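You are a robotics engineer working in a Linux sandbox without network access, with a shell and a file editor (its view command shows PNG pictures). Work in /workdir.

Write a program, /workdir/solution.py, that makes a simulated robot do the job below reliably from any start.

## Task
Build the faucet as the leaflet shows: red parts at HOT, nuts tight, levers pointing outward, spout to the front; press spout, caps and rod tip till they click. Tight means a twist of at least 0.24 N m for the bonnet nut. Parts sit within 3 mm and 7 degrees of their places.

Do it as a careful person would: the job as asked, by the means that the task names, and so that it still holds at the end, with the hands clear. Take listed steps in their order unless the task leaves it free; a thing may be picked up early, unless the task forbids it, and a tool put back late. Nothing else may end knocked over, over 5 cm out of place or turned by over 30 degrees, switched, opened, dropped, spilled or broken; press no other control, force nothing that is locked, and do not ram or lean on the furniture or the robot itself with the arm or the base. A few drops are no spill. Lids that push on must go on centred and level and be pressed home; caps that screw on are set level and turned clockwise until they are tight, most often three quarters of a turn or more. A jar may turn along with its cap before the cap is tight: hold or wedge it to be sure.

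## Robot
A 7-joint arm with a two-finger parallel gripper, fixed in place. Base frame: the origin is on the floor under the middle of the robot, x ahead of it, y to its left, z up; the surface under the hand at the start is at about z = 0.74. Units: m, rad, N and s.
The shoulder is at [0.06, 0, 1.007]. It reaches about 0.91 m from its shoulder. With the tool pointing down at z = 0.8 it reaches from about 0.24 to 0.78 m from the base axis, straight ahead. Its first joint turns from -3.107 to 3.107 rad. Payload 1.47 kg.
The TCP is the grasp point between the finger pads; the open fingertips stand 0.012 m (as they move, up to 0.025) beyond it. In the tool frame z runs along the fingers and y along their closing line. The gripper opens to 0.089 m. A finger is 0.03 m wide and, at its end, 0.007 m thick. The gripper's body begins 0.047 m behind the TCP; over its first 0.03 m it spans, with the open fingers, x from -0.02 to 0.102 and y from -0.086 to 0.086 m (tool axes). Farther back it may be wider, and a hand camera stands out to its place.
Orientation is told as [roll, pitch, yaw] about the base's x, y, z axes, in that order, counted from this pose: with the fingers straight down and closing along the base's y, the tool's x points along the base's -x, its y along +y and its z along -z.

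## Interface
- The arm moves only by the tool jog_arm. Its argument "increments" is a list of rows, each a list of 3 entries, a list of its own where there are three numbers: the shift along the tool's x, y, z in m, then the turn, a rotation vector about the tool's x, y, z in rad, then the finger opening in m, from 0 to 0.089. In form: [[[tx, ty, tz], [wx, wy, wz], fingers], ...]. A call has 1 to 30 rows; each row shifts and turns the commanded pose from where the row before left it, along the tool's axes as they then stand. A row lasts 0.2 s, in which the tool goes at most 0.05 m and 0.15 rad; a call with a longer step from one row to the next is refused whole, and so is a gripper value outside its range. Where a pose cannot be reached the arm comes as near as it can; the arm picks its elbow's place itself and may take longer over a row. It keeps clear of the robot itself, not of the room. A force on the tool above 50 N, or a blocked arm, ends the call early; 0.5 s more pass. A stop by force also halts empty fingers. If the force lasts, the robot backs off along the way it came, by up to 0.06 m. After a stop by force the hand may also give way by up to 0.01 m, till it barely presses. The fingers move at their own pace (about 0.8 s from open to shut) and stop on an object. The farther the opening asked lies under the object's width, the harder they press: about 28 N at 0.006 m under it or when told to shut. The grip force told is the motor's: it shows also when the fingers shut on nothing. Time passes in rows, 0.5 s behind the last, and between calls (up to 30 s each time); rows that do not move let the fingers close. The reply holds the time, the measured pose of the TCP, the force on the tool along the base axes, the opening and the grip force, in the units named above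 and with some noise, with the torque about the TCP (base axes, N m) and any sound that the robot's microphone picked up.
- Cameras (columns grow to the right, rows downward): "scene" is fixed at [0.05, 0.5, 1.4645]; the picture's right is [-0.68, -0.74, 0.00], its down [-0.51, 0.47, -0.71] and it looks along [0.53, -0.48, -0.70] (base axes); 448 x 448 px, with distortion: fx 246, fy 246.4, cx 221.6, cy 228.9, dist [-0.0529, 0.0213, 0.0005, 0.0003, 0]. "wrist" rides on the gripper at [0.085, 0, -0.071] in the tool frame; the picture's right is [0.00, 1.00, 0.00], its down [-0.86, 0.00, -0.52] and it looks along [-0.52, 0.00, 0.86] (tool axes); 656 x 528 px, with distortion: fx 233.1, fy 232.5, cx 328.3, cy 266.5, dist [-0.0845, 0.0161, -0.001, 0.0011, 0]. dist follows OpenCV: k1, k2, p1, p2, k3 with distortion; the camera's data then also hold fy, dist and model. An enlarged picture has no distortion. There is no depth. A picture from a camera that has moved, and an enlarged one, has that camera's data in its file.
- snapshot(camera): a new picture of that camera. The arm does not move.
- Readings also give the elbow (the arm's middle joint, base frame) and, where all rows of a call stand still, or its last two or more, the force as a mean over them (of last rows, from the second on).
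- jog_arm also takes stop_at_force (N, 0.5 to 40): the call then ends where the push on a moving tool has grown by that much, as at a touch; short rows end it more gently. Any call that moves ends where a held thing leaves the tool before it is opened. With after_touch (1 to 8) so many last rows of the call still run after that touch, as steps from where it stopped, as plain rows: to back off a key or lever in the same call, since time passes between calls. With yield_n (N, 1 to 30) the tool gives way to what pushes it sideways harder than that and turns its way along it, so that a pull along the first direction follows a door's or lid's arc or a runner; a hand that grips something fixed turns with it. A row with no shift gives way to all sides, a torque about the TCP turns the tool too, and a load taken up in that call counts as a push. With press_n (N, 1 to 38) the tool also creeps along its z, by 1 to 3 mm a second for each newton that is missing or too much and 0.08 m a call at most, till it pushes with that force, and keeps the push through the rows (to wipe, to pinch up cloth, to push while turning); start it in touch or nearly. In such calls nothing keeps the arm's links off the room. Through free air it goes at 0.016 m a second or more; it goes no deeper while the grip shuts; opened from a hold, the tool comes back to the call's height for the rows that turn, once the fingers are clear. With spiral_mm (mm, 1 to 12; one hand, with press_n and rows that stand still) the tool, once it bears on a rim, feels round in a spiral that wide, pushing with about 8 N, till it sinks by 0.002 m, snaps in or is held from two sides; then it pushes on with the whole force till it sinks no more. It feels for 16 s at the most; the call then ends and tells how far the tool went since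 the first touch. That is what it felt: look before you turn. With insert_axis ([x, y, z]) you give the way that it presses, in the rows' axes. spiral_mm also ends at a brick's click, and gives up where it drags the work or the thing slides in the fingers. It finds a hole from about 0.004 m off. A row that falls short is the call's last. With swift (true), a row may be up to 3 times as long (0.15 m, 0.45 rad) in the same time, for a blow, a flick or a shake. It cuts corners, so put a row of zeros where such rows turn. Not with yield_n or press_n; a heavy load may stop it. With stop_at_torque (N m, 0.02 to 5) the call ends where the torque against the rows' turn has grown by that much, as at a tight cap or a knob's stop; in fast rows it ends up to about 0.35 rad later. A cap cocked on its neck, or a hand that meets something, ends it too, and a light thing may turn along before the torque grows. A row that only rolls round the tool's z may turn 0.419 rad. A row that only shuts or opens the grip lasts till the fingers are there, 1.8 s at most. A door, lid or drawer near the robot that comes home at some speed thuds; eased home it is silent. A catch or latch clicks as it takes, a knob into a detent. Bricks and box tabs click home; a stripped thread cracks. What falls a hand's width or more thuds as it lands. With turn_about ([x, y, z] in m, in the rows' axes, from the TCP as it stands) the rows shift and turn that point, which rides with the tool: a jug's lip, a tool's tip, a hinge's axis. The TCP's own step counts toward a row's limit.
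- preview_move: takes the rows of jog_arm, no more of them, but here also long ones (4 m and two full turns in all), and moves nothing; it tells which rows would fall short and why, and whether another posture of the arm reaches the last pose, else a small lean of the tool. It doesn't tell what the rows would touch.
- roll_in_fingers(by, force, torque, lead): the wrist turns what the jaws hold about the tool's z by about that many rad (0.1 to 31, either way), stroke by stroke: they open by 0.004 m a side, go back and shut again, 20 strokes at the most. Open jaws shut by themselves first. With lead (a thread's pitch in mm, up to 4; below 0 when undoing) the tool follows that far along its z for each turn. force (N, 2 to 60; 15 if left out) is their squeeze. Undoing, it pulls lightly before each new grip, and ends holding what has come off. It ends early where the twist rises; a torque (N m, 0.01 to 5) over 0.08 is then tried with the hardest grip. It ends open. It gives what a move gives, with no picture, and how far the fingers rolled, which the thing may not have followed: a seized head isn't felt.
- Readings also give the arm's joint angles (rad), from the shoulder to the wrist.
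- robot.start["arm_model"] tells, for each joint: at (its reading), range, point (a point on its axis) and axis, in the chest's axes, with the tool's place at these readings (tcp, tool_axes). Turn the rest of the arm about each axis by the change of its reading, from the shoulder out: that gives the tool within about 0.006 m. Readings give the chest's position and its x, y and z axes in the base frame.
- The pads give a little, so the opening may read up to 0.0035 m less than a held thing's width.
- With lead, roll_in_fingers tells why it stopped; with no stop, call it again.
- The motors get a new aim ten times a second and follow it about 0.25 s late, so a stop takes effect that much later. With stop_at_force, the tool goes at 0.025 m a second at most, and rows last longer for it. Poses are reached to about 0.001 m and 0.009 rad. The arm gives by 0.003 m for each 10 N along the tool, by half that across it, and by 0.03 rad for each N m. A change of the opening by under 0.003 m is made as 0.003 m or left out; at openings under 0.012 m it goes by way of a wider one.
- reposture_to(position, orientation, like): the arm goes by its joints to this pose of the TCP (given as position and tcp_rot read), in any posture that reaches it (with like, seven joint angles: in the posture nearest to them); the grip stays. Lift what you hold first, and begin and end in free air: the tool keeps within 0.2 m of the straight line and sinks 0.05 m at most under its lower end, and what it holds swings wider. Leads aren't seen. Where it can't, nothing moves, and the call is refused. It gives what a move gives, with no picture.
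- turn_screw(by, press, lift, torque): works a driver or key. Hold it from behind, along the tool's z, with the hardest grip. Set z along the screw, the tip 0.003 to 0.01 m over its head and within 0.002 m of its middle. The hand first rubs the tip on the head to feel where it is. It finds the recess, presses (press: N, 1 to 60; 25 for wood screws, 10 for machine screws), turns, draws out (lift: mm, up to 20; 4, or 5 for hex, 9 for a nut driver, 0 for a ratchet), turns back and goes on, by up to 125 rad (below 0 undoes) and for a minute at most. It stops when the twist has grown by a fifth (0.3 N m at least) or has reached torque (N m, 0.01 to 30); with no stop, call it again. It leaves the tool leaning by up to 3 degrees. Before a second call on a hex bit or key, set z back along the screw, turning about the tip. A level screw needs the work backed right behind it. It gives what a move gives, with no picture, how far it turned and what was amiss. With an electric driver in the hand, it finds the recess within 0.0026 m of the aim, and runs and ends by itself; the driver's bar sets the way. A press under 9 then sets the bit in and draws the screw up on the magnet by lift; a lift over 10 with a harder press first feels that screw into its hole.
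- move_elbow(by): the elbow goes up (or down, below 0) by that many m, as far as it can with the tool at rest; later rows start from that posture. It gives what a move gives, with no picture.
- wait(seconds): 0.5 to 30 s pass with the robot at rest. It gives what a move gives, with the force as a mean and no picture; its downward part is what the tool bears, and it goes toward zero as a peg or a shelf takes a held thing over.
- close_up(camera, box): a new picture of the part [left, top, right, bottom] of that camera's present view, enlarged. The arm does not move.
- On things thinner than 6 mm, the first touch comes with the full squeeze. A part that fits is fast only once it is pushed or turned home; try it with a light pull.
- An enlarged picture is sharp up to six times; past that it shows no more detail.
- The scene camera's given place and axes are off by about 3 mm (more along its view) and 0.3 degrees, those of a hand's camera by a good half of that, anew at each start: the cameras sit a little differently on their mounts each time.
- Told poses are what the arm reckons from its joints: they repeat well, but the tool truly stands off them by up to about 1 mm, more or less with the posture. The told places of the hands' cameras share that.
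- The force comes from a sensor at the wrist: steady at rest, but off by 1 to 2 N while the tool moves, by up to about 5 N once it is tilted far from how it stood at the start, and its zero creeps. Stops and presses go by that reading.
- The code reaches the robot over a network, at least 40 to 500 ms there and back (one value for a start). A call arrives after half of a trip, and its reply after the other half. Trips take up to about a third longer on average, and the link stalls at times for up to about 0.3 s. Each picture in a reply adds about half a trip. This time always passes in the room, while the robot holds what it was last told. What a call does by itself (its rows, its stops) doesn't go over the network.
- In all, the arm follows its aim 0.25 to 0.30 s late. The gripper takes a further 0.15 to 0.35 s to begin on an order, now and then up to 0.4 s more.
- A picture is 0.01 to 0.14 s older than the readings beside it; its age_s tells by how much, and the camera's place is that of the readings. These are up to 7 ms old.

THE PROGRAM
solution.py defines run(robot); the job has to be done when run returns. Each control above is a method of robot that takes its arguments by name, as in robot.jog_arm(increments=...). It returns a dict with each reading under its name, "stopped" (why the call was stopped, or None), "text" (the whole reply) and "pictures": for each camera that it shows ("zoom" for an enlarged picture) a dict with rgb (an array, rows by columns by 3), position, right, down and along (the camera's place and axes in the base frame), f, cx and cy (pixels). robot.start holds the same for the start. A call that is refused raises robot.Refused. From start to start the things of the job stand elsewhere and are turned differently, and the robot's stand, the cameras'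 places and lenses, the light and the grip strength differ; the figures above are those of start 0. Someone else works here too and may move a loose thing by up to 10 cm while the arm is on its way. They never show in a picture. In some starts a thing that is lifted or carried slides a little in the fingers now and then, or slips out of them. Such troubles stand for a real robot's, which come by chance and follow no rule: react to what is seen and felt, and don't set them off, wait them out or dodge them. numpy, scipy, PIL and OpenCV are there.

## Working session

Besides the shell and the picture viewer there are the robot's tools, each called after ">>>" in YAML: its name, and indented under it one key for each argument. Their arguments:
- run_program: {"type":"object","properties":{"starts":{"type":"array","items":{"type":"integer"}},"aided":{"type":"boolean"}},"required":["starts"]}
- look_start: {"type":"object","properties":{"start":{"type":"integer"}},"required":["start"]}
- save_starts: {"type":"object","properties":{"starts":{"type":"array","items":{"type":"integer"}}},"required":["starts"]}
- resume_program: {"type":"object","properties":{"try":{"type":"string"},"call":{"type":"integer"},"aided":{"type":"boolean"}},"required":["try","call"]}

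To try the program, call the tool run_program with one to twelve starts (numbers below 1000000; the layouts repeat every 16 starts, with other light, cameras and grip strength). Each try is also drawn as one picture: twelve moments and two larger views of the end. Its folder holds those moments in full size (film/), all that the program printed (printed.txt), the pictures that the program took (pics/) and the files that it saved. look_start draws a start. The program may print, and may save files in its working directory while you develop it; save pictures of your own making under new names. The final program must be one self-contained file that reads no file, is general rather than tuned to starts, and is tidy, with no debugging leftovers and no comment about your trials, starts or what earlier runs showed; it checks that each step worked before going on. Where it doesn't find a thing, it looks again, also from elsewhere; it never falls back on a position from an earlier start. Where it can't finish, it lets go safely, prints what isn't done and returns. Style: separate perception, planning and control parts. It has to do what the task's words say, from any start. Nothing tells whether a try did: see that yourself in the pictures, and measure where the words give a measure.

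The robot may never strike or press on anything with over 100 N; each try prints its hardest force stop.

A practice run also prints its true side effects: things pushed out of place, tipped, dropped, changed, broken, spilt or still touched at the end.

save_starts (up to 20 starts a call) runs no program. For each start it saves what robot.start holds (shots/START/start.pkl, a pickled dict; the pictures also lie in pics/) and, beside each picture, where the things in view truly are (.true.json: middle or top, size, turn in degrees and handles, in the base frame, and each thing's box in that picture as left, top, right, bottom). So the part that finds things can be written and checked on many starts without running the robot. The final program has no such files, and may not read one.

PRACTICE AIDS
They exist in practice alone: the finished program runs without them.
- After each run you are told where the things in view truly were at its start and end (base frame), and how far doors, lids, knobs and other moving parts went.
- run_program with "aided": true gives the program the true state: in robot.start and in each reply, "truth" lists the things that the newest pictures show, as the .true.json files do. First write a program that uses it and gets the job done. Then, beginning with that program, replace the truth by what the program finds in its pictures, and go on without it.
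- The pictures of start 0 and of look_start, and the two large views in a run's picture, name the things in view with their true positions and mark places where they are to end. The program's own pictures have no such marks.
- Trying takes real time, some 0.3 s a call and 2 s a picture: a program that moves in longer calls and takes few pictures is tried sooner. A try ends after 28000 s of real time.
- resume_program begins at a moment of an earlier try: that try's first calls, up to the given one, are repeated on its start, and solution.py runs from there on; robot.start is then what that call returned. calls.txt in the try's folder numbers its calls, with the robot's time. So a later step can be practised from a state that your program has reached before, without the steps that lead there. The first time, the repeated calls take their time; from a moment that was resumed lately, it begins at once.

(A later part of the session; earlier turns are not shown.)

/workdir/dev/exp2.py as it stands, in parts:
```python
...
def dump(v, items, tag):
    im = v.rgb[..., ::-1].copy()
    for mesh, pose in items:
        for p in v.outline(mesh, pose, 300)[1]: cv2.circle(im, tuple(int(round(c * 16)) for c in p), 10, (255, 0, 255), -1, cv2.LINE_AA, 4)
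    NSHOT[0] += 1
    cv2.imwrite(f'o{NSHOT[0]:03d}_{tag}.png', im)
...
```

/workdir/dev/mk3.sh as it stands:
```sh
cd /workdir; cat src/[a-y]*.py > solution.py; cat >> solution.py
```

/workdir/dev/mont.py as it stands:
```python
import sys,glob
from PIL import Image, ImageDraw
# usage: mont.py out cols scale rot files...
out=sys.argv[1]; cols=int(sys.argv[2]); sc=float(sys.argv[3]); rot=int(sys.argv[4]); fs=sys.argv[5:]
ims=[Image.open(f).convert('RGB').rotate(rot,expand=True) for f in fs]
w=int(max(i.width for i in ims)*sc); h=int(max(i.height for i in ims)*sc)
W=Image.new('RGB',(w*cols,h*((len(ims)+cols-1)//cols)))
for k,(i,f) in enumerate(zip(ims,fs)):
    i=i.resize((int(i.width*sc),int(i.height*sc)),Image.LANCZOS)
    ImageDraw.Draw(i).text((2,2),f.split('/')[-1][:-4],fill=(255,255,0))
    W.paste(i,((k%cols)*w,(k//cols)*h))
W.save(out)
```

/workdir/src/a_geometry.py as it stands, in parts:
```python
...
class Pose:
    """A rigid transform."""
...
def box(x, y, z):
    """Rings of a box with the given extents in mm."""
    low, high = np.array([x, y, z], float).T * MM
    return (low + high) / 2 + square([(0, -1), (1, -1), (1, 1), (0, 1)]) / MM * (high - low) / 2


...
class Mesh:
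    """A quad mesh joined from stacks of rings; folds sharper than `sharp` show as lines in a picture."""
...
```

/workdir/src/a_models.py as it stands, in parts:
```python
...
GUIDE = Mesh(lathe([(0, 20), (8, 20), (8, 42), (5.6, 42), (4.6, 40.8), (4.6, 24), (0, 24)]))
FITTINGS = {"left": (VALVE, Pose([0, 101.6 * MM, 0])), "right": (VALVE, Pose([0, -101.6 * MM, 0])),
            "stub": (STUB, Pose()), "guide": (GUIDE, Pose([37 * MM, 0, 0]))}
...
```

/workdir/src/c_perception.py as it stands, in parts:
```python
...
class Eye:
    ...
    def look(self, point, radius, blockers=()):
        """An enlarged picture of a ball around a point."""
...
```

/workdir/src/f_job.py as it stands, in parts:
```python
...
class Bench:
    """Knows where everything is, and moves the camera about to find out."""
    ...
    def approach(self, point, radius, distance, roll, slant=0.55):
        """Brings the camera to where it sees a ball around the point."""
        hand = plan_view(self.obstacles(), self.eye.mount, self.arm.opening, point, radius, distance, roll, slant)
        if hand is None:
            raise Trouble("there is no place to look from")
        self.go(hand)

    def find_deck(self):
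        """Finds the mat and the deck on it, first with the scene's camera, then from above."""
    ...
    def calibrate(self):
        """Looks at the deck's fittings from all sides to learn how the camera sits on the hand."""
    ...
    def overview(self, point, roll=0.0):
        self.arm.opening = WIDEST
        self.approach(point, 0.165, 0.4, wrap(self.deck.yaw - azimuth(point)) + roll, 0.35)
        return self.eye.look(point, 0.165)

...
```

>>> run_program:
  starts: [0]
  aided: true

```text
start 0: the program ran to its end; ended at 965 s after 520 calls; force stops 0; side effects: none; picture: runs/020_start0/film.png
truly, at the start (base frame, m): red cartridge middle [0.595, -0.19, 0.785], turned -90.0 degrees; chrome bell cover middle [0.53, -0.315, 0.771], turned -95.0 degrees; faucet lever middle [0.401, -0.224, 0.757], turned 155.0 degrees; blue cartridge middle [0.595, 0.21, 0.785], turned -90.0 degrees; chrome bell cover middle [0.334, 0.345, 0.771], turned 55.0 degrees; faucet lever middle [0.408, 0.234, 0.757], turned 110.0 degrees; black base ring middle [0.317, 0.262, 0.753], turned -45.0 degrees; black base ring middle [0.417, 0.142, 0.754], turned -137.0 degrees; black base ring middle [0.495, -0.2, 0.754], turned -90.0 degrees; drain lift rod middle [0.5, 0.32, 0.794], turned -90.0 degrees; bonnet nut middle [0.595, -0.265, 0.758], turned -90.0 degrees; red index cap middle [0.466, -0.141, 0.755], turned 157.0 degrees; bonnet nut middle [0.595, 0.285, 0.758], turned -90.0 degrees; blue index cap middle [0.423, 0.393, 0.755], turned -32.0 degrees; faucet spout middle [0.423, -0.33, 0.803], turned -90.0 degrees; brass rod tip middle [0.436, -0.083, 0.757], turned 25.0 degrees
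truly, at the end (base frame, m): chrome bell cover middle [0.545, -0.092, 0.801], turned -73.0 degrees; faucet lever middle [0.545, -0.117, 0.833], turned -90.0 degrees; chrome bell cover middle [0.545, 0.112, 0.801], turned 22.0 degrees; faucet lever middle [0.545, 0.138, 0.833], turned 90.0 degrees; black base ring middle [0.545, -0.092, 0.774], turned -71.0 degrees; black base ring middle [0.546, 0.112, 0.774], turned -136.0 degrees; black base ring middle [0.545, 0.01, 0.774], turned -74.0 degrees; drain lift rod middle [0.582, 0.01, 0.814], turned -133.0 degrees; red index cap middle [0.546, 0.112, 0.848], turned 112.0 degrees; faucet spout middle [0.421, -0.33, 0.802], turned -90.0 degrees; faucet leaflet middle [0.787, 0.075, 0.873], turned -90.0 degrees
0 lean 0 roll 0.03 at [ 0.   0.  86.8] open 22 (0.3s)
[420|800]   take rod s=0.81 d(tool)=[-0.3  0.1  0.1] r=[ 0.1 -0.1  0.1] err [ 0.2 -0.5  0.4] tilt 0 yaw -90.0
[423|805]     grip 7.9 of 8.0 F [ 0.  -0.   0.1] 27.9N
[426|810]   look_in_hand rod s=0.72 d(tool)=[-0.3 -0.1  0.1] r=[ 0.2 -0.2  0. ] err [-0.3 -0.1  0.3] tilt 0 yaw -133.0
[427|810]   insert guide s=0.78 d(tool)=[-0.  -0.1  0. ] r=[ 0. -0. -0.] 
[433|817]     touch [0.3 0.3 2.3] F [-0.3 -0.2  0.8]
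[437|822]   check rod s=0.76 d(tool)=[-0.  -0.1 -0.3] r=[-0.  -0.3  0.2] err [ 0.  -0.3  0.2] tilt 0 yaw -133.0
[437|822] STEP tip (guide) real 1149s
[441|829]   locate tip s=0.85 at [435.7 -83.1 748.8] moved [-0.  -0.3 -0.4] tilt 0.1 yaw 7 err [-0.3 -0.1 -0.2] tilt 0 yaw 25.0
[441|829]   plan cost 0.05 grip-lean 0 lean 0 roll -0.53 at [ 0.  0. 27.] open 30 (1.2s)
[443|834]   take tip s=0.86 d(tool)=[-0.3  0.1  0.6] r=[ 0.1 -0.2 -0.2] err [-0.6 -0.  -0.8] tilt 0 yaw 25.0
[446|839]     grip 16.1 of 16.0 F [-0.1  0.2  0.3] 28.4N
[449|843]   look_in_hand tip s=0.57 d(tool)=[ 0.4  0.1 -0.5] r=[-0.   0.2  0. ] err [ 0.3 -0.6 -0.1] tilt 0 yaw 63.0
[450|843]   insert rod s=0.78 d(tool)=[ 0.3 -0.2  0. ] r=[ 0. -0. -0.] err [ 0.4 -0.2 -0.1] tilt 0 yaw -133.0
[458|851]     pressed 12 rest F [0.1 0.1 2.4] z 0.8813
[464|858]     touch [0.1 0.3 3.6] F [-0.2 -0.1  1. ]
[469|862]     heard snap F [-0.1, -1.1, 20.3]
[470|865]     pressed 42 rest F [-0.5  0.1  1.2] z 0.8946
[473|867]   check tip s=0.90 d(tool)=[ 0.3  0.3 -0.5] r=[ 0.  -0.2 -0.4] err [ 0.4 -0.7 -0.1] tilt 0 yaw 63.0
[473|867] STEP spout (stub) real 1234s
[477|874]   locate spout s=0.36 at [ 373.5 -338.7  748.4] moved [-4.2 -4.2 -1.1] tilt 5.2 yaw -0 err [-10.1  -4.1  -1.8] tilt 5 yaw -90.0
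[479|878] spot [('spout', 0.57, [-119, -365])] missing []
[479|878] TROUBLE the spout is not where it was
[480|882] STEP spout (stub) real 1248s
[484|887]   locate spout s=0.26 at [ 461.1 -358.9  748.5] moved [-1.   0.1 -0.6] tilt 1.2 yaw 176 err [  3.4 -25.3  -1.1] tilt 5 yaw -90.0
[486|892] spot [('spout', 0.47, [-111, -341])] missing []
[486|892] TROUBLE the spout is not where it was
[487|895] STEP spout (stub) real 1260s
[491|901]   locate spout s=0.24 at [ 386.6 -338.7  748.7] moved [-9.9 -2.9 -0.7] tilt 4.5 yaw 1 err [ 2.5 -3.8 -1.3] tilt 5 yaw -90.0
[493|904] spot [] missing ['spout']
[495|909] spot [] missing ['spout']
[507|926] spot [] missing ['spout']
[519|956] spot [('spout', 0.51, [-271, 518])] missing []
[519|956] TROUBLE the spout is not where it was
```

```bash
cd /workdir && cut -c1-170 runs/020_start0/printed.txt | head -150
```

```text
[8|14]     touch [ 0.6  0.7 12.2] F [ 0.  -0.1  0.6]
[39|60] spot [('ring', 0.95, [-227, 253]), ('ring', 0.9, [-128, 132]), ('ring', 0.88, [-50, -210]), ('red cartridge', 0.72, [50, -200]), ('blue cartridge', 0.74, [50, 201
[39|60] STEP ring (left) real 73s
[43|90]   locate ring s=0.86 at [417.2 141.8 748.8] moved [ 0.  -0.1 -0.4] tilt 0.1 yaw 1 err [ 0.2 -0.2 -0.2] tilt 0 yaw -137.0
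[43|90]   plan cost 0.42 grip-lean 0 lean 0 roll -0.00 at [ 0.  0. 26.] open 65 (0.5s)
[45|94]   take ring s=0.86 d(tool)=[ 0.  -0.2 -0.1] r=[ 0.   0.  -0.7] err [ 0.1 -0.1 -0.2] tilt 0 yaw -137.0
[49|99]     grip 50.4 of 51.0 F [-0.2  0.2 -0.1] 27.7N
[52|102]   look_in_hand ring s=0.82 d(tool)=[-0.3  0.1 -0. ] r=[ 0.   0.  -0.6] err [-0.7 -0.4 -0. ] tilt 0 yaw -139.0
[53|102]   insert valve s=0.68 d(tool)=[-0.6 -0.6 -0. ] r=[-0.   0.  -0.1] 
[57|108]     touch [-0.1 -0.2  1.7] F [ 0.  -0.4  0.7]
[61|112]   check ring s=0.78 d(tool)=[-0.9 -0.6  1.2] r=[ 0.   0.1 -0.6] err [ 0.1 -0.4 -0.2] tilt 0 yaw -139.0
[61|112] STEP ring (stub) real 114s
[65|119]   locate ring s=0.87 at [ 494.7 -200.1  748.7] moved [-0.6  0.2 -0.5] tilt 0.0 yaw -1 err [-0.3 -0.1 -0.3] tilt 0 yaw -90.0
[65|119]   plan cost 0.43 grip-lean 0 lean 0 roll 0.07 at [ 0.  0. 26.] open 65 (0.8s)
[67|122]   take ring s=0.87 d(tool)=[ 0.1  0.3 -0.2] r=[-0.   0.1  0.4] err [-0.3 -0.4 -0.1] tilt 0 yaw -90.0
[70|126]     grip 50.8 of 51.0 F [0.2 0.1 0.5] 27.9N
[73|130]   look_in_hand ring s=0.78 d(tool)=[-0.1  0.   0.2] r=[-0.   0.1  0.6] err [-0.  -0.7  0.2] tilt 0 yaw -74.0
[74|130]   insert stub s=0.75 d(tool)=[-0.1  0.1 -0. ] r=[ 0. -0. -0.] 
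[79|138]     touch [ 0.2 -0.6  1.4] F [0.5 0.4 0.7]
[83|142]   check ring s=0.74 d(tool)=[ 0.1  0.4 -0.5] r=[0.1 0.1 0.9] err [ 0.1  0.2 -0.1] tilt 0 yaw -74.0
[83|142] STEP ring (right) real 147s
[87|149]   locate ring s=0.91 at [318.6 261.9 748.2] moved [-1.5 -0.9 -1.5] tilt 19.5 yaw -2 err [-0.1 -0.1 -0.1] tilt 19 yaw -45.0
[87|149]   plan cost 0.37 grip-lean 0 lean 20 roll -0.49 at [ 0.   0.  24.5] open 65 (0.3s)
[89|154]   take ring s=0.91 d(tool)=[-0.  -0.2 -0.1] r=[0.1 0.  0.3] err [-0.2  0.1 -0. ] tilt 19 yaw -45.0
[95|160]     grip 50.8 of 51.0 F [-0.1  0.1  0.3] 28.0N
[98|165]   look_in_hand ring s=0.85 d(tool)=[-0.1  0.1 -0.1] r=[ 0.4 -1.   0.5] err [-0.4 -0.5 -0.4] tilt 1 yaw -72.0
[99|165]   insert valve s=0.71 d(tool)=[-0.   0.6  0. ] r=[ 0. -0. -0.] 
[102|170]     touch [ 0.4 -0.1  1.5] F [ 0.2 -0.1  0.9]
[106|175]   check ring s=0.77 d(tool)=[0.2 0.8 0.1] r=[ 0.1  0.1 -0.1] err [ 0.1  0.2 -0.3] tilt 0 yaw -71.0
[106|175] STEP red cartridge (left) real 179s
[110|181]   locate red cartridge s=0.73 at [ 594.9 -190.3  749.6] moved [ 0.  -0.1  0.4] tilt 0.1 yaw 90 err [-0.  -0.3  1.1] tilt 0 yaw -90.0
[110|181]   plan cost 0.04 grip-lean 0 lean 0 roll 0.35 at [ 0.   0.  78.2] open 21 (0.1s)
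[112|185]   take cartridge s=0.77 d(tool)=[ 0.1  0.2 -0.1] r=[-0.1  0.   0.3] err [ 0.1 -0.5  1.1] tilt 0 yaw -90.0
[118|192]     grip 7.6 of 7.4 F [ 0.   0.2 -0. ] 28.4N
[121|196]   look_in_hand cartridge s=0.68 d(tool)=[0.2 0.2 0. ] r=[-0.3 -0.3 -0. ] err [ 0.  -0.2  0.8] tilt 0 yaw -90.0
[122|196]   insert valve s=0.77 d(tool)=[-0.3 -0.4  0. ] r=[-0. -0. -0.] 
[128|204]     touch [0.7 0.4 2. ] F [-0.1 -0.5  0.8]
[132|208]   check cartridge s=0.73 d(tool)=[ 0.3 -0.8 -0.4] r=[ 0.1  0.  -0.2] err [0.4 0.  0.7] tilt 0 yaw -90.0
[132|208] STEP blue cartridge (right) real 214s
[136|214]   locate blue cartridge s=0.74 at [595.2 209.6 749.3] moved [-0.  -0.9  0.1] tilt 0.1 yaw 89 err [ 0.3 -0.5  0.8] tilt 0 yaw -90.0
[136|214]   plan cost 0.04 grip-lean 0 lean 0 roll -0.39 at [ 0.   0.  78.2] open 21 (0.1s)
[138|218]   take cartridge s=0.74 d(tool)=[ 0.  -0.1 -0.2] r=[-0.1  0.1 -0.9] err [ 0.3 -0.5  0.9] tilt 0 yaw -90.0
[144|226]     grip 7.6 of 7.4 F [-0.2 -0.2  0.5] 27.8N
[147|230]   look_in_hand cartridge s=0.64 d(tool)=[-0.  -0.1  0. ] r=[ 0.2 -0.3 -0. ] err [-0.2 -0.8  0.5] tilt 0 yaw -90.0
[148|230]   insert valve s=0.75 d(tool)=[-0.2  0.8 -0. ] r=[0. 0. 0.] 
[154|238]     touch [ 0.3 -0.   2.2] F [0.4 0.1 0.6]
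[158|242]   check cartridge s=0.74 d(tool)=[ 0.4  0.8 -0.7] r=[-0.   0.1 -0. ] err [-0.6 -0.8  0.3] tilt 0 yaw -90.0
[158|242] STEP nut (left) real 249s
[162|250]   locate nut s=0.70 at [595.3 284.9 749.5] moved [ 0.2 -0.4  0.4] tilt 0.5 yaw -2 err [ 0.2 -0.2  0.3] tilt 0 yaw -90.0
[162|250]   plan cost 0.00 grip-lean 0 lean 0 roll 0.01 at [ 0.   0.  27.3] open 50 (0.4s)
[164|253]   take nut s=0.76 d(tool)=[ 0.2  0.3 -0.4] r=[-0.1  0.  -0.1] err [ 0.6 -0.3  0.7] tilt 0 yaw -90.0
[170|260]     grip 36.0 of 35.7 F [-0.2  0.2  0.2] 27.9N
[173|264]   look_in_hand nut s=0.73 d(tool)=[-0.1  0.1  0.4] r=[-0.1  0.1 -0.1] err [-0.1 -0.6  0.1] tilt 0 yaw -104.0
[174|264]   insert cartridge s=0.71 d(tool)=[ 0.5 -0.6 -0. ] r=[ 0.   0.  -0.1] err [ 0.5 -0.   0.7] tilt 0 yaw -90.0
[180|274]     touch [-0.4 -0.2  1.3] F [ 0.1 -0.1  1.4]
[192|328]     stopped: the twist at the wrist rose to the torque asked for
[193|367]     stopped: the twist at the wrist rose to the torque asked for
[193|380]     screw True z 0.8127
[197|384]   check nut s=0.78 d(tool)=[-0.3  0.6  0.8] r=[-0.2  0.4 -2. ] err [-0.1 -0.1  0.2] tilt 0 yaw -114.0
[197|384] STEP nut (right) real 500s
[201|390]   locate nut s=0.74 at [ 595.5 -265.4  750.1] moved [ 0.7 -0.3  0.9] tilt 0.4 yaw -4 err [ 0.4 -0.4  0.9] tilt 0 yaw -90.0
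[201|390]   plan cost 0.01 grip-lean 0 lean 0 roll 0.05 at [ 0.   0.  27.3] open 50 (0.7s)
[203|394]   take nut s=0.77 d(tool)=[-0.3  0.4  0.6] r=[ 0.1  0.  -0.3] err [ 0.  -0.6  0.3] tilt 0 yaw -90.0
[206|399]     grip 35.5 of 35.7 F [-0.   0.   0.3] 27.8N
[209|403]   look_in_hand nut s=0.72 d(tool)=[-0.3  0.1  0.1] r=[ 0.3  0.1 -0.4] err [-0.3  0.3  0.1] tilt 1 yaw -72.0
[210|403]   insert cartridge s=0.72 d(tool)=[0.6 0.3 0. ] r=[-0.  0.  0.] err [-0.5 -0.3  0.7] tilt 0 yaw -90.0
[215|412]     touch [0.3 0.  5.2] F [0.2 0.1 0. ]
[219|416]     touch [0.1 0.  4.6] F [-0.3  0.2  0.7]
[225|422]     touch [ 0.2 -0.2  1.5] F [ 1.1  0.  -1.5]
[238|477]     stopped: the twist at the wrist rose to the torque asked for
[239|524]     stopped: the twist at the wrist rose to the torque asked for
[239|537]     screw True z 0.8141
[243|541]   check nut s=0.76 d(tool)=[ 0.1  0.5 -0.2] r=[ 0.2  0.4 -0.1] err [-0.3 -0.3 -0.4] tilt 0 yaw -85.0
[243|541] STEP bell (left) real 792s
[247|548]   locate bell s=0.78 at [334.5 344.8 749.2] moved [-0.4 -0.5  0.1] tilt 0.0 yaw -2 err [ 0.5 -0.2  0.7] tilt 0 yaw 55.0
[247|548]   plan cost 0.01 grip-lean 0 lean 0 roll -0.05 at [ 0.   0.  29.3] open 59 (0.3s)
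[249|552]   take bell s=0.79 d(tool)=[-0.5 -0.2  0.6] r=[-0.   0.   0.1] err [ 0.  -0.4  0.1] tilt 0 yaw 55.0
[255|561]     grip 44.9 of 45.0 F [-0.1  0.2 -0.2] 28.1N
[258|566]   look_in_hand bell s=0.87 d(tool)=[ 0.1  0.1 -0.1] r=[0.1 0.1 0.4] err [-0.5 -0.8 -0.1] tilt 0 yaw 26.0
[259|566]   insert cartridge s=0.66 d(tool)=[ 0.1 -0.5 -0. ] r=[-0.   0.  -0.2] err [ 0.1 -0.2  0.7] tilt 0 yaw -90.0
[265|576]     touch [0.1 0.4 1.6] F [0.3 0.4 0.5]
[269|580]   check bell s=0.85 d(tool)=[-0.2 -1.1  2. ] r=[ 0.   0.2 -1.5] err [-0.4  0.2  0.4] tilt 0 yaw 22.0
[269|580] STEP bell (right) real 836s
[273|587]   locate bell s=0.75 at [ 530.1 -315.2  749.4] moved [-0.3 -0.3  0.2] tilt 0.0 yaw 7 err [ 0.1 -0.2  0.9] tilt 0 yaw -95.0
[273|587]   plan cost 0.00 grip-lean 0 lean 0 roll 0.02 at [ 0.   0.  29.3] open 59 (0.3s)
[275|590]   take bell s=0.76 d(tool)=[-0.5  0.6  0.1] r=[ 0.   0.2 -0.3] err [-0.7 -0.5  0.8] tilt 0 yaw -95.0
[278|597]     grip 44.9 of 45.0 F [0.4 0.  0.2] 27.2N
[281|602]   look_in_hand bell s=0.71 d(tool)=[0.1 0.  0.5] r=[-0.1  0.  -0.2] err [0.1 0.  0.1] tilt 0 yaw -73.0
[282|602]   insert cartridge s=0.73 d(tool)=[-0.7  0.4  0. ] r=[0.  0.  0.1] err [ 0.2 -0.2  0.7] tilt 0 yaw -90.0
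[285|610]     touch [ 0.4 -0.4  1.6] F [-0.1  0.2  1.1]
[289|614]   check bell s=0.84 d(tool)=[-0.2  0.6  0.1] r=[ 0.1  0.2 -0. ] err [-0.3 -0.5  0.2] tilt 0 yaw -73.0
[289|614] STEP lever (left) real 878s
[291|616] spot [] missing ['lever']
[293|620] spot [] missing ['lever']
[305|635] spot [('lever', 0.89, [-145, -233]), ('lever', 0.85, [-137, 225])] missing []
[309|646]   locate lever s=0.65 at [417.  211.  749.7] moved [0.9 0.2 0.9] tilt 1.9 yaw 109 err [0.7 1.  1. ] tilt 2 yaw 110.0
[309|646]   plan cost 0.15 grip-lean 0 lean 2 roll 1.36 at [ 0.   0.  27.4] open 38 (0.1s)
[311|651]   take lever s=0.62 d(tool)=[ 0.3 -0.  -0.2] r=[ 0.  -0.4  0.6] err [0.6 1.4 1.2] tilt 2 yaw 110.0
[314|656]     grip 23.6 of 23.6 F [0.1 0.1 0.1] 27.8N
[317|660]   look_in_hand lever s=0.62 d(tool)=[-1.  -0.5  1.5] r=[ 0.4 -1.6 -1.4] err [0.3 0.2 0. ] tilt 2 yaw 92.0
[318|660]   insert cartridge s=0.00 d(tool)=[0. 0. 0.] r=[0. 0. 0.] err [-0.8 -0.8  0.7] tilt 0 yaw -90.0
[321|664]     touch [0.6 0.7 1.8] F [0.2 0.6 0.9]
[325|668]   check lever s=0.78 d(tool)=[0.4 0.2 0.2] r=[-1.2 -3.6 -0.5] err [ 0.4 -0.8 -1. ] tilt 4 yaw 90.0
[325|668] STEP lever (right) real 939s
[329|676]   locate lever s=0.82 at [ 423.6 -234.   748.8] moved [ 0.4 -0.4 -1. ] tilt 1.9 yaw 155 err [-0.8  0.7 -1. ] tilt 2 yaw 155.0
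[329|676]   plan cost 0.03 grip-lean 0 lean 2 roll 0.14 at [ 0.   0.  27.4] open 38 (0.1s)
[331|679]   take lever s=0.80 d(tool)=[ 0.4  0.3 -0.3] r=[ 0.1 -0.1  0.1] err [-0.6  0.3 -0.7] tilt 2 yaw 155.0
[337|686]     grip 23.6 of 23.6 F [0.1 0.  0.1] 28.2N
[340|692]   look_in_hand lever s=0.77 d(tool)=[-0.6 -0.  -0.2] r=[-0.2  0.1  0. ] err [-0.2 -1.2  0.3] tilt 1 yaw -90.0
[341|692]   insert cartridge s=0.70 d(tool)=[-0.4 -0.7 -0. ] r=[-0.  -0.   0.1] err [ 0.3 -0.4  0.7] tilt 0 yaw -90.0
[351|703]   check lever s=0.85 d(tool)=[-0.7 -0.4  2.7] r=[0.1 4.  0. ] err [ 0.6 -1.1 -0.6] tilt 4 yaw -90.0
[351|703] STEP red cap (left) real 976s
[355|710]   locate red cap s=0.76 at [ 465.8 -141.2  748.5] moved [-0.9 -0.6 -0.6] tilt 0.7 yaw 0 err [-0.2 -0.2  0. ] tilt 0 yaw 157.0
[355|710]   plan cost 0.51 grip-lean 0 lean 1 roll 1.40 at [ 6.  0. 27.] open 32 (1.5s)
[357|718]   take cap s=0.89 d(tool)=[-0.4  0.4 -0.2] r=[-0.5 -0.2 -0.3] err [-0.  -0.7  0.2] tilt 0 yaw 157.0
[363|724]     grip 18.0 of 18.0 F [-0.2  0.1 -0.1] 28.2N
[366|730]   look_in_hand cap s=0.72 d(tool)=[-0.3  0.   0.2] r=[-0.2 -0.2  0.4] err [ 0.1 -0.2 -0.4] tilt 1 yaw 111.0
[367|730]   insert cartridge s=0.78 d(tool)=[ 0.8 -0.9  0. ] r=[-0. -0.  0.] err [-0.3  0.3  0.7] tilt 0 yaw -90.0
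[371|735]     touch [0.1 0.3 3.3] F [-0.4 -0.1  0.4]
[376|740]     pressed 12 rest F [0.  0.2 0.5] z 0.8689
[381|746]     touch [0.1 0.2 3.8] F [ 0.2 -0.1  0.3]
[387|751]     heard snap F [0.4, -0.8, 23.9]
[388|754]     pressed 42 rest F [ 0.  -0.1  1.2] z 0.8786
[391|756]   check cap s=0.86 d(tool)=[ 0.6 -0.7 -0.7] r=[-0.2 -0.2  0.3] err [-0.4  0.  -0.8] tilt 0 yaw 112.0
[391|756] STEP blue cap (right) real 1062s
[395|764]   locate blue cap s=0.84 at [423.2 392.7 749. ] moved [-0.4 -0.4 -0.1] tilt 0.2 yaw -1 err [ 0.3 -0.3  0.5] tilt 0 yaw -32.0
[395|764]   plan cost 0.12 grip-lean 0 lean 0 roll 0.03 at [ 0.  0. 27.] open 32 (0.3s)
[397|767]   take cap s=0.85 d(tool)=[-0.6 -0.3  0.5] r=[-0.  -0.  -0.1] err [-0.3 -0.5  0.1] tilt 0 yaw -32.0
[400|771]     grip 17.5 of 18.0 F [-0.1 -0.1 -0.3] 27.7N
[403|777]   look_in_hand cap s=0.75 d(tool)=[-0.3  0.1  0.4] r=[-0.   0.   0.7] err [-0.3 -0.7 -1. ] tilt 0 yaw -91.0
[404|777]   insert cartridge s=0.65 d(tool)=[-0.3  0.6  0. ] r=[ 0.  -0.   0.1] err [ 0.6 -0.5  0.7] tilt 0 yaw -90.0
[407|780]     touch [-0.  -0.3  3.3] F [0.2 0.1 0.9]
[409|781]     heard snap F [-1.4, -1.2, 3.9]
[410|783]     pressed 12 rest F [-3.2  0.3  3.4] z 0.8675
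[414|787]   check cap s=0.83 d(tool)=[-0.9  0.5  2.2] r=[0.  0.2 0.4] err [-0.  -0.3 -0.4] tilt 0 yaw -90.0
[414|787] STEP rod (guide) real 1103s
[418|795]   locate rod s=0.77 at [500.6 319.7 749.9] moved [ 0.2 -0.8  0.7] tilt 0.2 yaw -2 err [ 0.4 -0.3  0.6] tilt 0 yaw -90.0
[418|795]   plan cost 0.00 grip-lean 0 lean 0 roll 0.03 at [ 0.   0.  86.8] open 22 (0.3s)
[420|800]   take rod s=0.81 d(tool)=[-0.3  0.1  0.1] r=[ 0.1 -0.1  0.1] err [ 0.2 -0.5  0.4] tilt 0 yaw -90.0
[423|805]     grip 7.9 of 8.0 F [ 0.  -0.   0.1] 27.9N
[426|810]   look_in_hand rod s=0.72 d(tool)=[-0.3 -0.1  0.1] r=[ 0.2 -0.2  0. ] err [-0.3 -0.1  0.3] tilt 0 yaw -133.0
[427|810]   insert guide s=0.78 d(tool)=[-0.  -0.1  0. ] r=[ 0. -0. -0.] 
[433|817]     touch [0.3 0.3 2.3] F [-0.3 -0.2  0.8]
[437|822]   check rod s=0.76 d(tool)=[-0.  -0.1 -0.3] r=[-0.  -0.3  0.2] err [ 0.  -0.3  0.2] tilt 0 yaw -133.0
[437|822] STEP tip (guide) real 1149s
[441|829]   locate tip s=0.85 at [435.7 -83.1 748.8] moved [-0.  -0.3 -0.4] tilt 0.1 yaw 7 err [-0.3 -0.1 -0.2] tilt 0 yaw 25.0
[441|829]   plan cost 0.05 grip-lean 0 lean 0 roll -0.53 at [ 0.  0. 27.] open 30 (1.2s)
[443|834]   take tip s=0.86 d(tool)=[-0.3  0.1  0.6] r=[ 0.1 -0.2 -0.2] err [-0.6 -0.  -0.8] tilt 0 yaw 25.0
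[446|839]     grip 16.1 of 16.0 F [-0.1  0.2  0.3] 28.4N
[449|843]   look_in_hand tip s=0.57 d(tool)=[ 0.4  0.1 -0.5] r=[-0.   0.2  0. ] err [ 0.3 -0.6 -0.1] tilt 0 yaw 63.0
```

```bash
cd /workdir && ls runs/020_start0/*spout*; python3 dev/mont.py /tmp/a.png 2 1 0 runs/020_start0/o*_locate_spout.jpg runs/020_start0/o*check_tip.jpg
```

```text
runs/020_start0/o080_locate_spout.jpg
runs/020_start0/o082_locate_spout.jpg
runs/020_start0/o084_locate_spout.jpg
```

View /tmp/a.png

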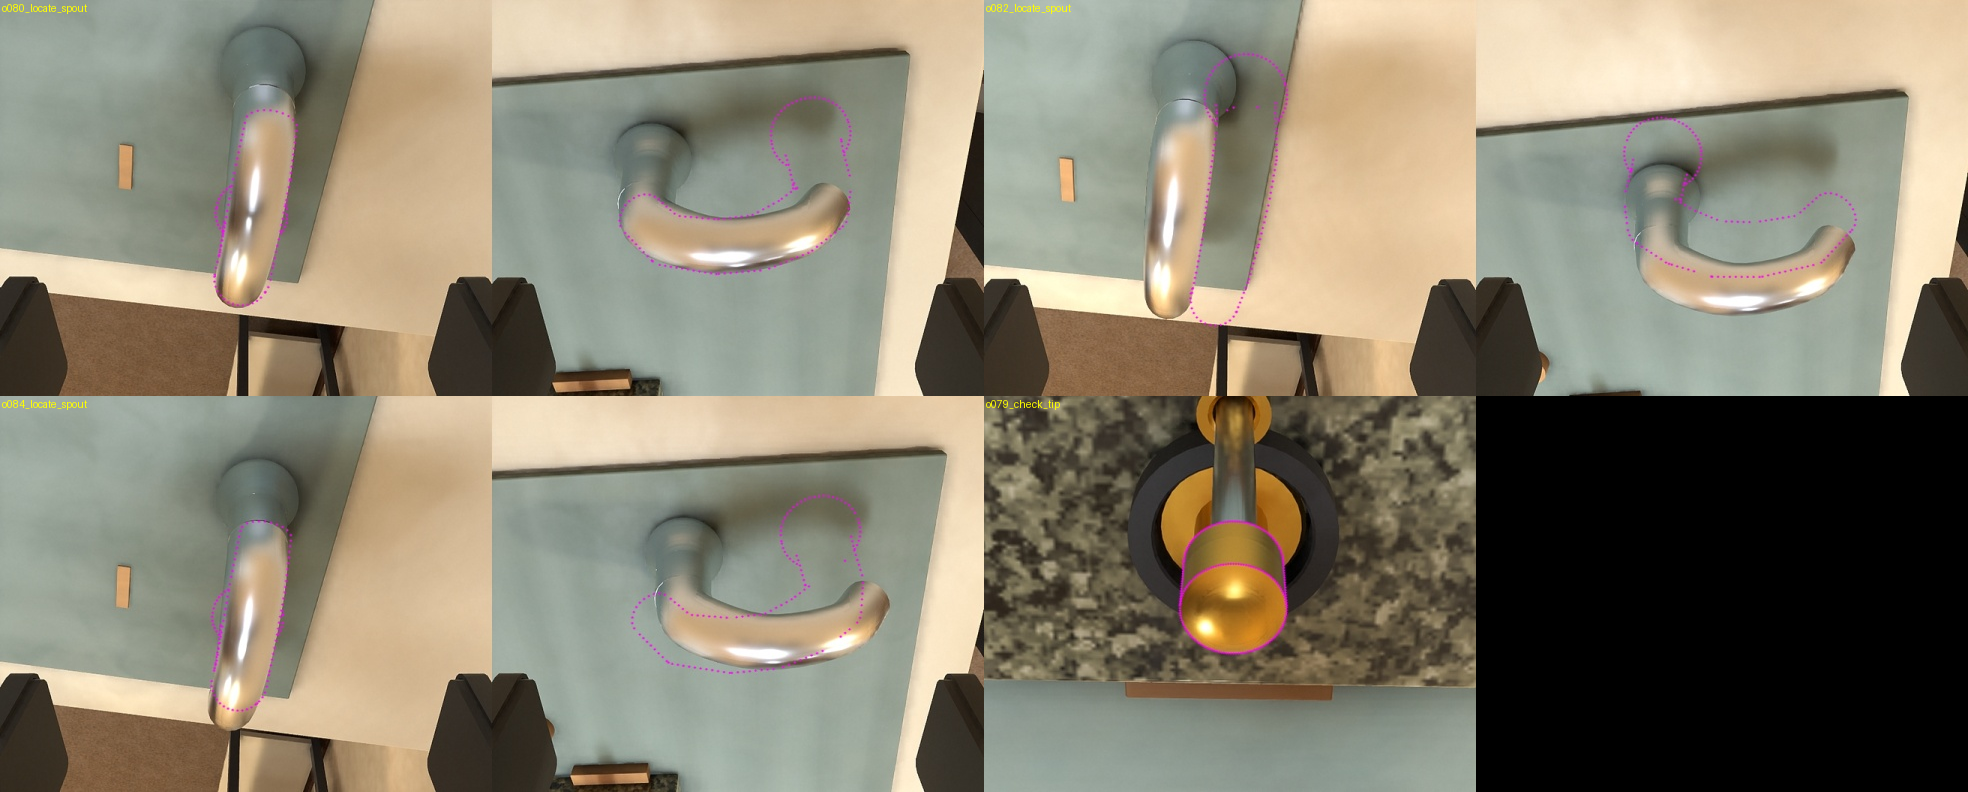

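```bash
cd /workdir && grep spot runs/020_start0/printed.txt | head -1; sed -i 's/101\.6 \* MM/102 * MM/g' src/a_models.py; sh dev/mk3.sh <<'EOF'
def run(robot):
    import pickle
    b = Bench(robot); b.find_deck(); b.calibrate()
    b.overview(b.deck([-0.12, -0.33, 0]))
    r = robot.snapshot(camera='wrist'); T = r['truth']; T = T['things'] if isinstance(T, dict) else T
    t = [t for t in T if 'spout' in t['name']][0]; c = np.array(t['centre']); print(t)
    b.fixtures.append((Mesh(box((-60, 60), (-60, 60), (0, 115 if t['tilt'] < 30 else 50))), Pose([*c[:2], 0.749])))
    out = []
    for roll, slant in ((-1.8, 0.75), (-0.9, 0.6), (0, 0.2), (0, 0.75), (0.9, 0.6), (1.8, 0.75)):
        try: b.approach(c, 0.2, 0.24, roll, slant)
        except Trouble as e: print(e); continue
        v = b.eye.look(c, 0.08); out.append((v.rgb, v.f, v.centre, v.camera.t, v.camera.R, 0, 0))
    pickle.dump(dict(views=out, deck=(b.deck.t, b.deck.R), mat=(b.mat.frame.t, b.mat.frame.R, b.mat.half, b.mat.tint), truth=t), open('spout.pkl', 'wb'))
EOF
```

```text
[39|60] spot [('ring', 0.95, [-227, 253]), ('ring', 0.9, [-128, 132]), ('ring', 0.88, [-50, -210]), ('red cartridge', 0.72, [50, -200]), ('blue cartridge', 0.74, [50, 201]), ('nut', 1.12, [50, -275]), ('nut', 1.11, [50, 276]), ('red cap', 1.14, [-78, -150]), ('blue cap', 1.01, [-122, 383]), ('tip', 1.07, [-109, -93]), ('bell', 0.82, [-14, -325]), ('bell', 0.63, [-210, 335]), ('rod', 0.82, [-45, 311]), ('spout', 0.6, [-130, -340])] missing ['lever', 'peg']
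```

>>> run_program:
  starts: [5,9,12,14]
  aided: true

```text
start 5: the program ran to its end; ended at 66 s after 43 calls; force stops 0; side effects: none; picture: runs/021_start5/film.png
truly, at the start (base frame, m): red cartridge middle [0.661, 0.322, 0.785], turned -45.0 degrees; chrome bell cover middle [0.718, 0.182, 0.771], turned 82.0 degrees; faucet lever middle [0.548, 0.152, 0.757], turned -45.0 degrees; blue cartridge middle [0.378, 0.605, 0.785], turned -45.0 degrees; chrome bell cover middle [0.277, 0.757, 0.771], turned 90.0 degrees; faucet lever middle [0.209, 0.492, 0.757], turned 135.0 degrees; black base ring middle [0.165, 0.641, 0.754], turned -144.0 degrees; black base ring middle [0.297, 0.417, 0.754], turned -31.0 degrees; black base ring middle [0.465, 0.262, 0.754], turned 100.0 degrees; drain lift rod middle [0.233, 0.615, 0.794], turned -45.0 degrees; bonnet nut middle [0.714, 0.269, 0.758], turned -45.0 degrees; red index cap middle [0.665, 0.372, 0.755], turned 147.0 degrees; bonnet nut middle [0.322, 0.672, 0.758], turned 132.0 degrees; blue index cap middle [0.212, 0.423, 0.755], turned -38.0 degrees; faucet spout middle [0.63, 0.109, 0.765], turned -37.0 degrees; brass rod tip middle [0.416, 0.317, 0.757], turned -124.0 degrees
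truly, at the end (base frame, m): red cartridge middle [0.661, 0.322, 0.785], turned -45.0 degrees; chrome bell cover middle [0.718, 0.182, 0.771], turned 82.0 degrees; faucet lever middle [0.548, 0.152, 0.757], turned -45.0 degrees; blue cartridge middle [0.378, 0.605, 0.785], turned -45.0 degrees; chrome bell cover middle [0.277, 0.757, 0.771], turned 90.0 degrees; faucet lever middle [0.209, 0.492, 0.757], turned 135.0 degrees; black base ring middle [0.165, 0.641, 0.754], turned -144.0 degrees; black base ring middle [0.297, 0.417, 0.754], turned -31.0 degrees; black base ring middle [0.465, 0.262, 0.754], turned 100.0 degrees; bonnet nut middle [0.714, 0.269, 0.758], turned -45.0 degrees; red index cap middle [0.665, 0.372, 0.755], turned 147.0 degrees; bonnet nut middle [0.322, 0.672, 0.758], turned 132.0 degrees; blue index cap middle [0.212, 0.423, 0.755], turned -38.0 degrees; faucet spout middle [0.63, 0.109, 0.765], turned -37.0 degrees; faucet parts board middle [0.442, 0.385, 0.756], turned -45.0 degrees; faucet deck middle [0.484, 0.428, 0.777], turned -45.0 degrees
{'name': 'faucet spout', 'centre': [0.63, 0.109, 0.765], 'size': [0.045, 0.126, 0.109], 'yaw': -37.0, 'tilt': 96, 'foot_top_z': [0.736, 0.794]}

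start 9: the program ran to its end; ended at 74 s after 45 calls; force stops 0; side effects: none; picture: runs/021_start9/film.png
truly, at the start (base frame, m): red cartridge middle [0.626, 0.286, 0.785], turned -45.0 degrees; chrome bell cover middle [0.757, 0.136, 0.77], turned -148.0 degrees; faucet lever middle [0.513, 0.117, 0.757], turned -45.0 degrees; blue cartridge middle [0.343, 0.569, 0.785], turned -45.0 degrees; chrome bell cover middle [0.11, 0.602, 0.771], turned 153.0 degrees; faucet lever middle [0.173, 0.456, 0.757], turned 135.0 degrees; black base ring middle [0.008, 0.498, 0.75], turned 82.0 degrees; black base ring middle [0.231, 0.353, 0.754], turned 161.0 degrees; black base ring middle [0.617, 0.352, 0.754], turned -135.0 degrees; drain lift rod middle [0.198, 0.58, 0.794], turned -45.0 degrees; bonnet nut middle [0.679, 0.233, 0.758], turned -45.0 degrees; red index cap middle [0.466, 0.251, 0.755], turned -92.0 degrees; bonnet nut middle [0.29, 0.622, 0.758], turned -45.0 degrees; blue index cap middle [0.226, 0.679, 0.755], turned 34.0 degrees; faucet spout middle [0.627, 0.08, 0.765], turned 48.0 degrees; brass rod tip middle [0.306, 0.384, 0.757], turned -47.0 degrees
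truly, at the end (base frame, m): red cartridge middle [0.626, 0.286, 0.785], turned -45.0 degrees; chrome bell cover middle [0.757, 0.136, 0.77], turned -148.0 degrees; faucet lever middle [0.513, 0.117, 0.757], turned -45.0 degrees; blue cartridge middle [0.343, 0.569, 0.785], turned -45.0 degrees; chrome bell cover middle [0.11, 0.602, 0.771], turned 153.0 degrees; faucet lever middle [0.173, 0.456, 0.757], turned 135.0 degrees; black base ring middle [0.008, 0.498, 0.75], turned 82.0 degrees; black base ring middle [0.231, 0.353, 0.754], turned 161.0 degrees; black base ring middle [0.617, 0.352, 0.754], turned -135.0 degrees; bonnet nut middle [0.679, 0.233, 0.758], turned -45.0 degrees; red index cap middle [0.466, 0.251, 0.755], turned -92.0 degrees; bonnet nut middle [0.29, 0.622, 0.758], turned -45.0 degrees; blue index cap middle [0.226, 0.679, 0.755], turned 34.0 degrees; faucet spout middle [0.627, 0.08, 0.765], turned 49.0 degrees; brass rod tip middle [0.306, 0.384, 0.757], turned -47.0 degrees; faucet parts board middle [0.407, 0.35, 0.756], turned -45.0 degrees
{'name': 'faucet spout', 'centre': [0.627, 0.08, 0.765], 'size': [0.045, 0.126, 0.109], 'yaw': 49.0, 'tilt': 96, 'foot_top_z': [0.737, 0.794]}

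start 12: the program ran to its end; ended at 65 s after 42 calls; force stops 0; side effects: none; picture: runs/021_start12/film.png
truly, at the start (base frame, m): red cartridge middle [0.626, 0.357, 0.785], turned -45.0 degrees; chrome bell cover middle [0.799, 0.211, 0.762], turned 99.0 degrees; faucet lever middle [0.528, 0.199, 0.757], turned 117.0 degrees; blue cartridge middle [0.343, 0.64, 0.785], turned -45.0 degrees; chrome bell cover middle [0.013, 0.601, 0.768], turned -123.0 degrees; faucet lever middle [0.173, 0.527, 0.757], turned 135.0 degrees; black base ring middle [0.114, 0.489, 0.754], turned -35.0 degrees; black base ring middle [0.419, 0.226, 0.754], turned 95.0 degrees; black base ring middle [0.562, 0.28, 0.754], turned -45.0 degrees; drain lift rod middle [0.198, 0.651, 0.794], turned -45.0 degrees; bonnet nut middle [0.684, 0.294, 0.758], turned 58.0 degrees; red index cap middle [0.469, 0.32, 0.755], turned -146.0 degrees; bonnet nut middle [0.29, 0.693, 0.758], turned -45.0 degrees; blue index cap middle [0.111, 0.665, 0.755], turned -48.0 degrees; faucet spout middle [0.608, 0.115, 0.765], turned 50.0 degrees; brass rod tip middle [0.317, 0.34, 0.757], turned 174.0 degrees
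truly, at the end (base frame, m): red cartridge middle [0.626, 0.357, 0.785], turned -45.0 degrees; chrome bell cover middle [0.799, 0.211, 0.762], turned 99.0 degrees; faucet lever middle [0.528, 0.199, 0.757], turned 117.0 degrees; blue cartridge middle [0.343, 0.64, 0.785], turned -45.0 degrees; chrome bell cover middle [0.013, 0.601, 0.768], turned -123.0 degrees; faucet lever middle [0.173, 0.527, 0.757], turned 135.0 degrees; black base ring middle [0.114, 0.489, 0.754], turned -35.0 degrees; black base ring middle [0.419, 0.226, 0.754], turned 95.0 degrees; black base ring middle [0.562, 0.28, 0.754], turned -45.0 degrees; drain lift rod middle [0.198, 0.651, 0.794], turned -45.0 degrees; bonnet nut middle [0.684, 0.294, 0.758], turned 58.0 degrees; red index cap middle [0.469, 0.32, 0.755], turned -146.0 degrees; bonnet nut middle [0.29, 0.693, 0.758], turned -45.0 degrees; blue index cap middle [0.111, 0.665, 0.755], turned -48.0 degrees; faucet spout middle [0.608, 0.115, 0.765], turned 50.0 degrees; brass rod tip middle [0.317, 0.34, 0.757], turned 174.0 degrees
{'name': 'faucet spout', 'centre': [0.608, 0.115, 0.765], 'size': [0.045, 0.126, 0.109], 'yaw': 50.0, 'tilt': 96, 'foot_top_z': [0.735, 0.795]}

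start 14: the program ran to its end; ended at 72 s after 42 calls; force stops 0; side effects: none; picture: runs/021_start14/film.png
truly, at the start (base frame, m): red cartridge middle [0.545, -0.29, 0.785], turned -90.0 degrees; chrome bell cover middle [0.49, -0.421, 0.771], turned 100.0 degrees; faucet lever middle [0.345, -0.33, 0.757], turned -90.0 degrees; blue cartridge middle [0.545, 0.11, 0.785], turned -90.0 degrees; chrome bell cover middle [0.281, 0.224, 0.771], turned -69.0 degrees; faucet lever middle [0.357, 0.149, 0.757], turned -6.0 degrees; black base ring middle [0.456, 0.284, 0.754], turned 105.0 degrees; black base ring middle [0.314, 0.006, 0.754], turned -29.0 degrees; black base ring middle [0.416, -0.295, 0.754], turned -152.0 degrees; drain lift rod middle [0.45, 0.22, 0.794], turned -90.0 degrees; bonnet nut middle [0.545, -0.365, 0.758], turned -90.0 degrees; bonnet nut middle [0.545, 0.185, 0.758], turned -90.0 degrees; blue index cap middle [0.376, 0.299, 0.755], turned 162.0 degrees; faucet spout middle [0.373, -0.43, 0.803], turned -90.0 degrees; brass rod tip middle [0.385, -0.166, 0.757], turned -5.0 degrees
truly, at the end (base frame, m): red cartridge middle [0.545, -0.29, 0.785], turned -90.0 degrees; chrome bell cover middle [0.49, -0.421, 0.771], turned 100.0 degrees; faucet lever middle [0.345, -0.33, 0.757], turned -90.0 degrees; blue cartridge middle [0.545, 0.11, 0.785], turned -90.0 degrees; chrome bell cover middle [0.281, 0.224, 0.771], turned -69.0 degrees; black base ring middle [0.314, 0.006, 0.754], turned -29.0 degrees; black base ring middle [0.416, -0.295, 0.754], turned -152.0 degrees; bonnet nut middle [0.545, -0.365, 0.758], turned -90.0 degrees; red index cap middle [0.406, -0.233, 0.755], turned 172.0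 degrees; bonnet nut middle [0.545, 0.185, 0.758], turned -90.0 degrees; faucet spout middle [0.373, -0.43, 0.803], turned -90.0 degrees; brass rod tip middle [0.385, -0.166, 0.757], turned -5.0 degrees; faucet parts board middle [0.435, -0.09, 0.756], turned -90.0 degrees; faucet deck middle [0.495, -0.09, 0.777], turned -90.0 degrees; faucet leaflet middle [0.727, -0.059, 0.873], turned -94.0 degrees
{'name': 'faucet spout', 'centre': [0.373, -0.43, 0.803], 'size': [0.045, 0.126, 0.109], 'yaw': -90.0, 'tilt': 2, 'foot_top_z': [0.746, 0.859]}
```

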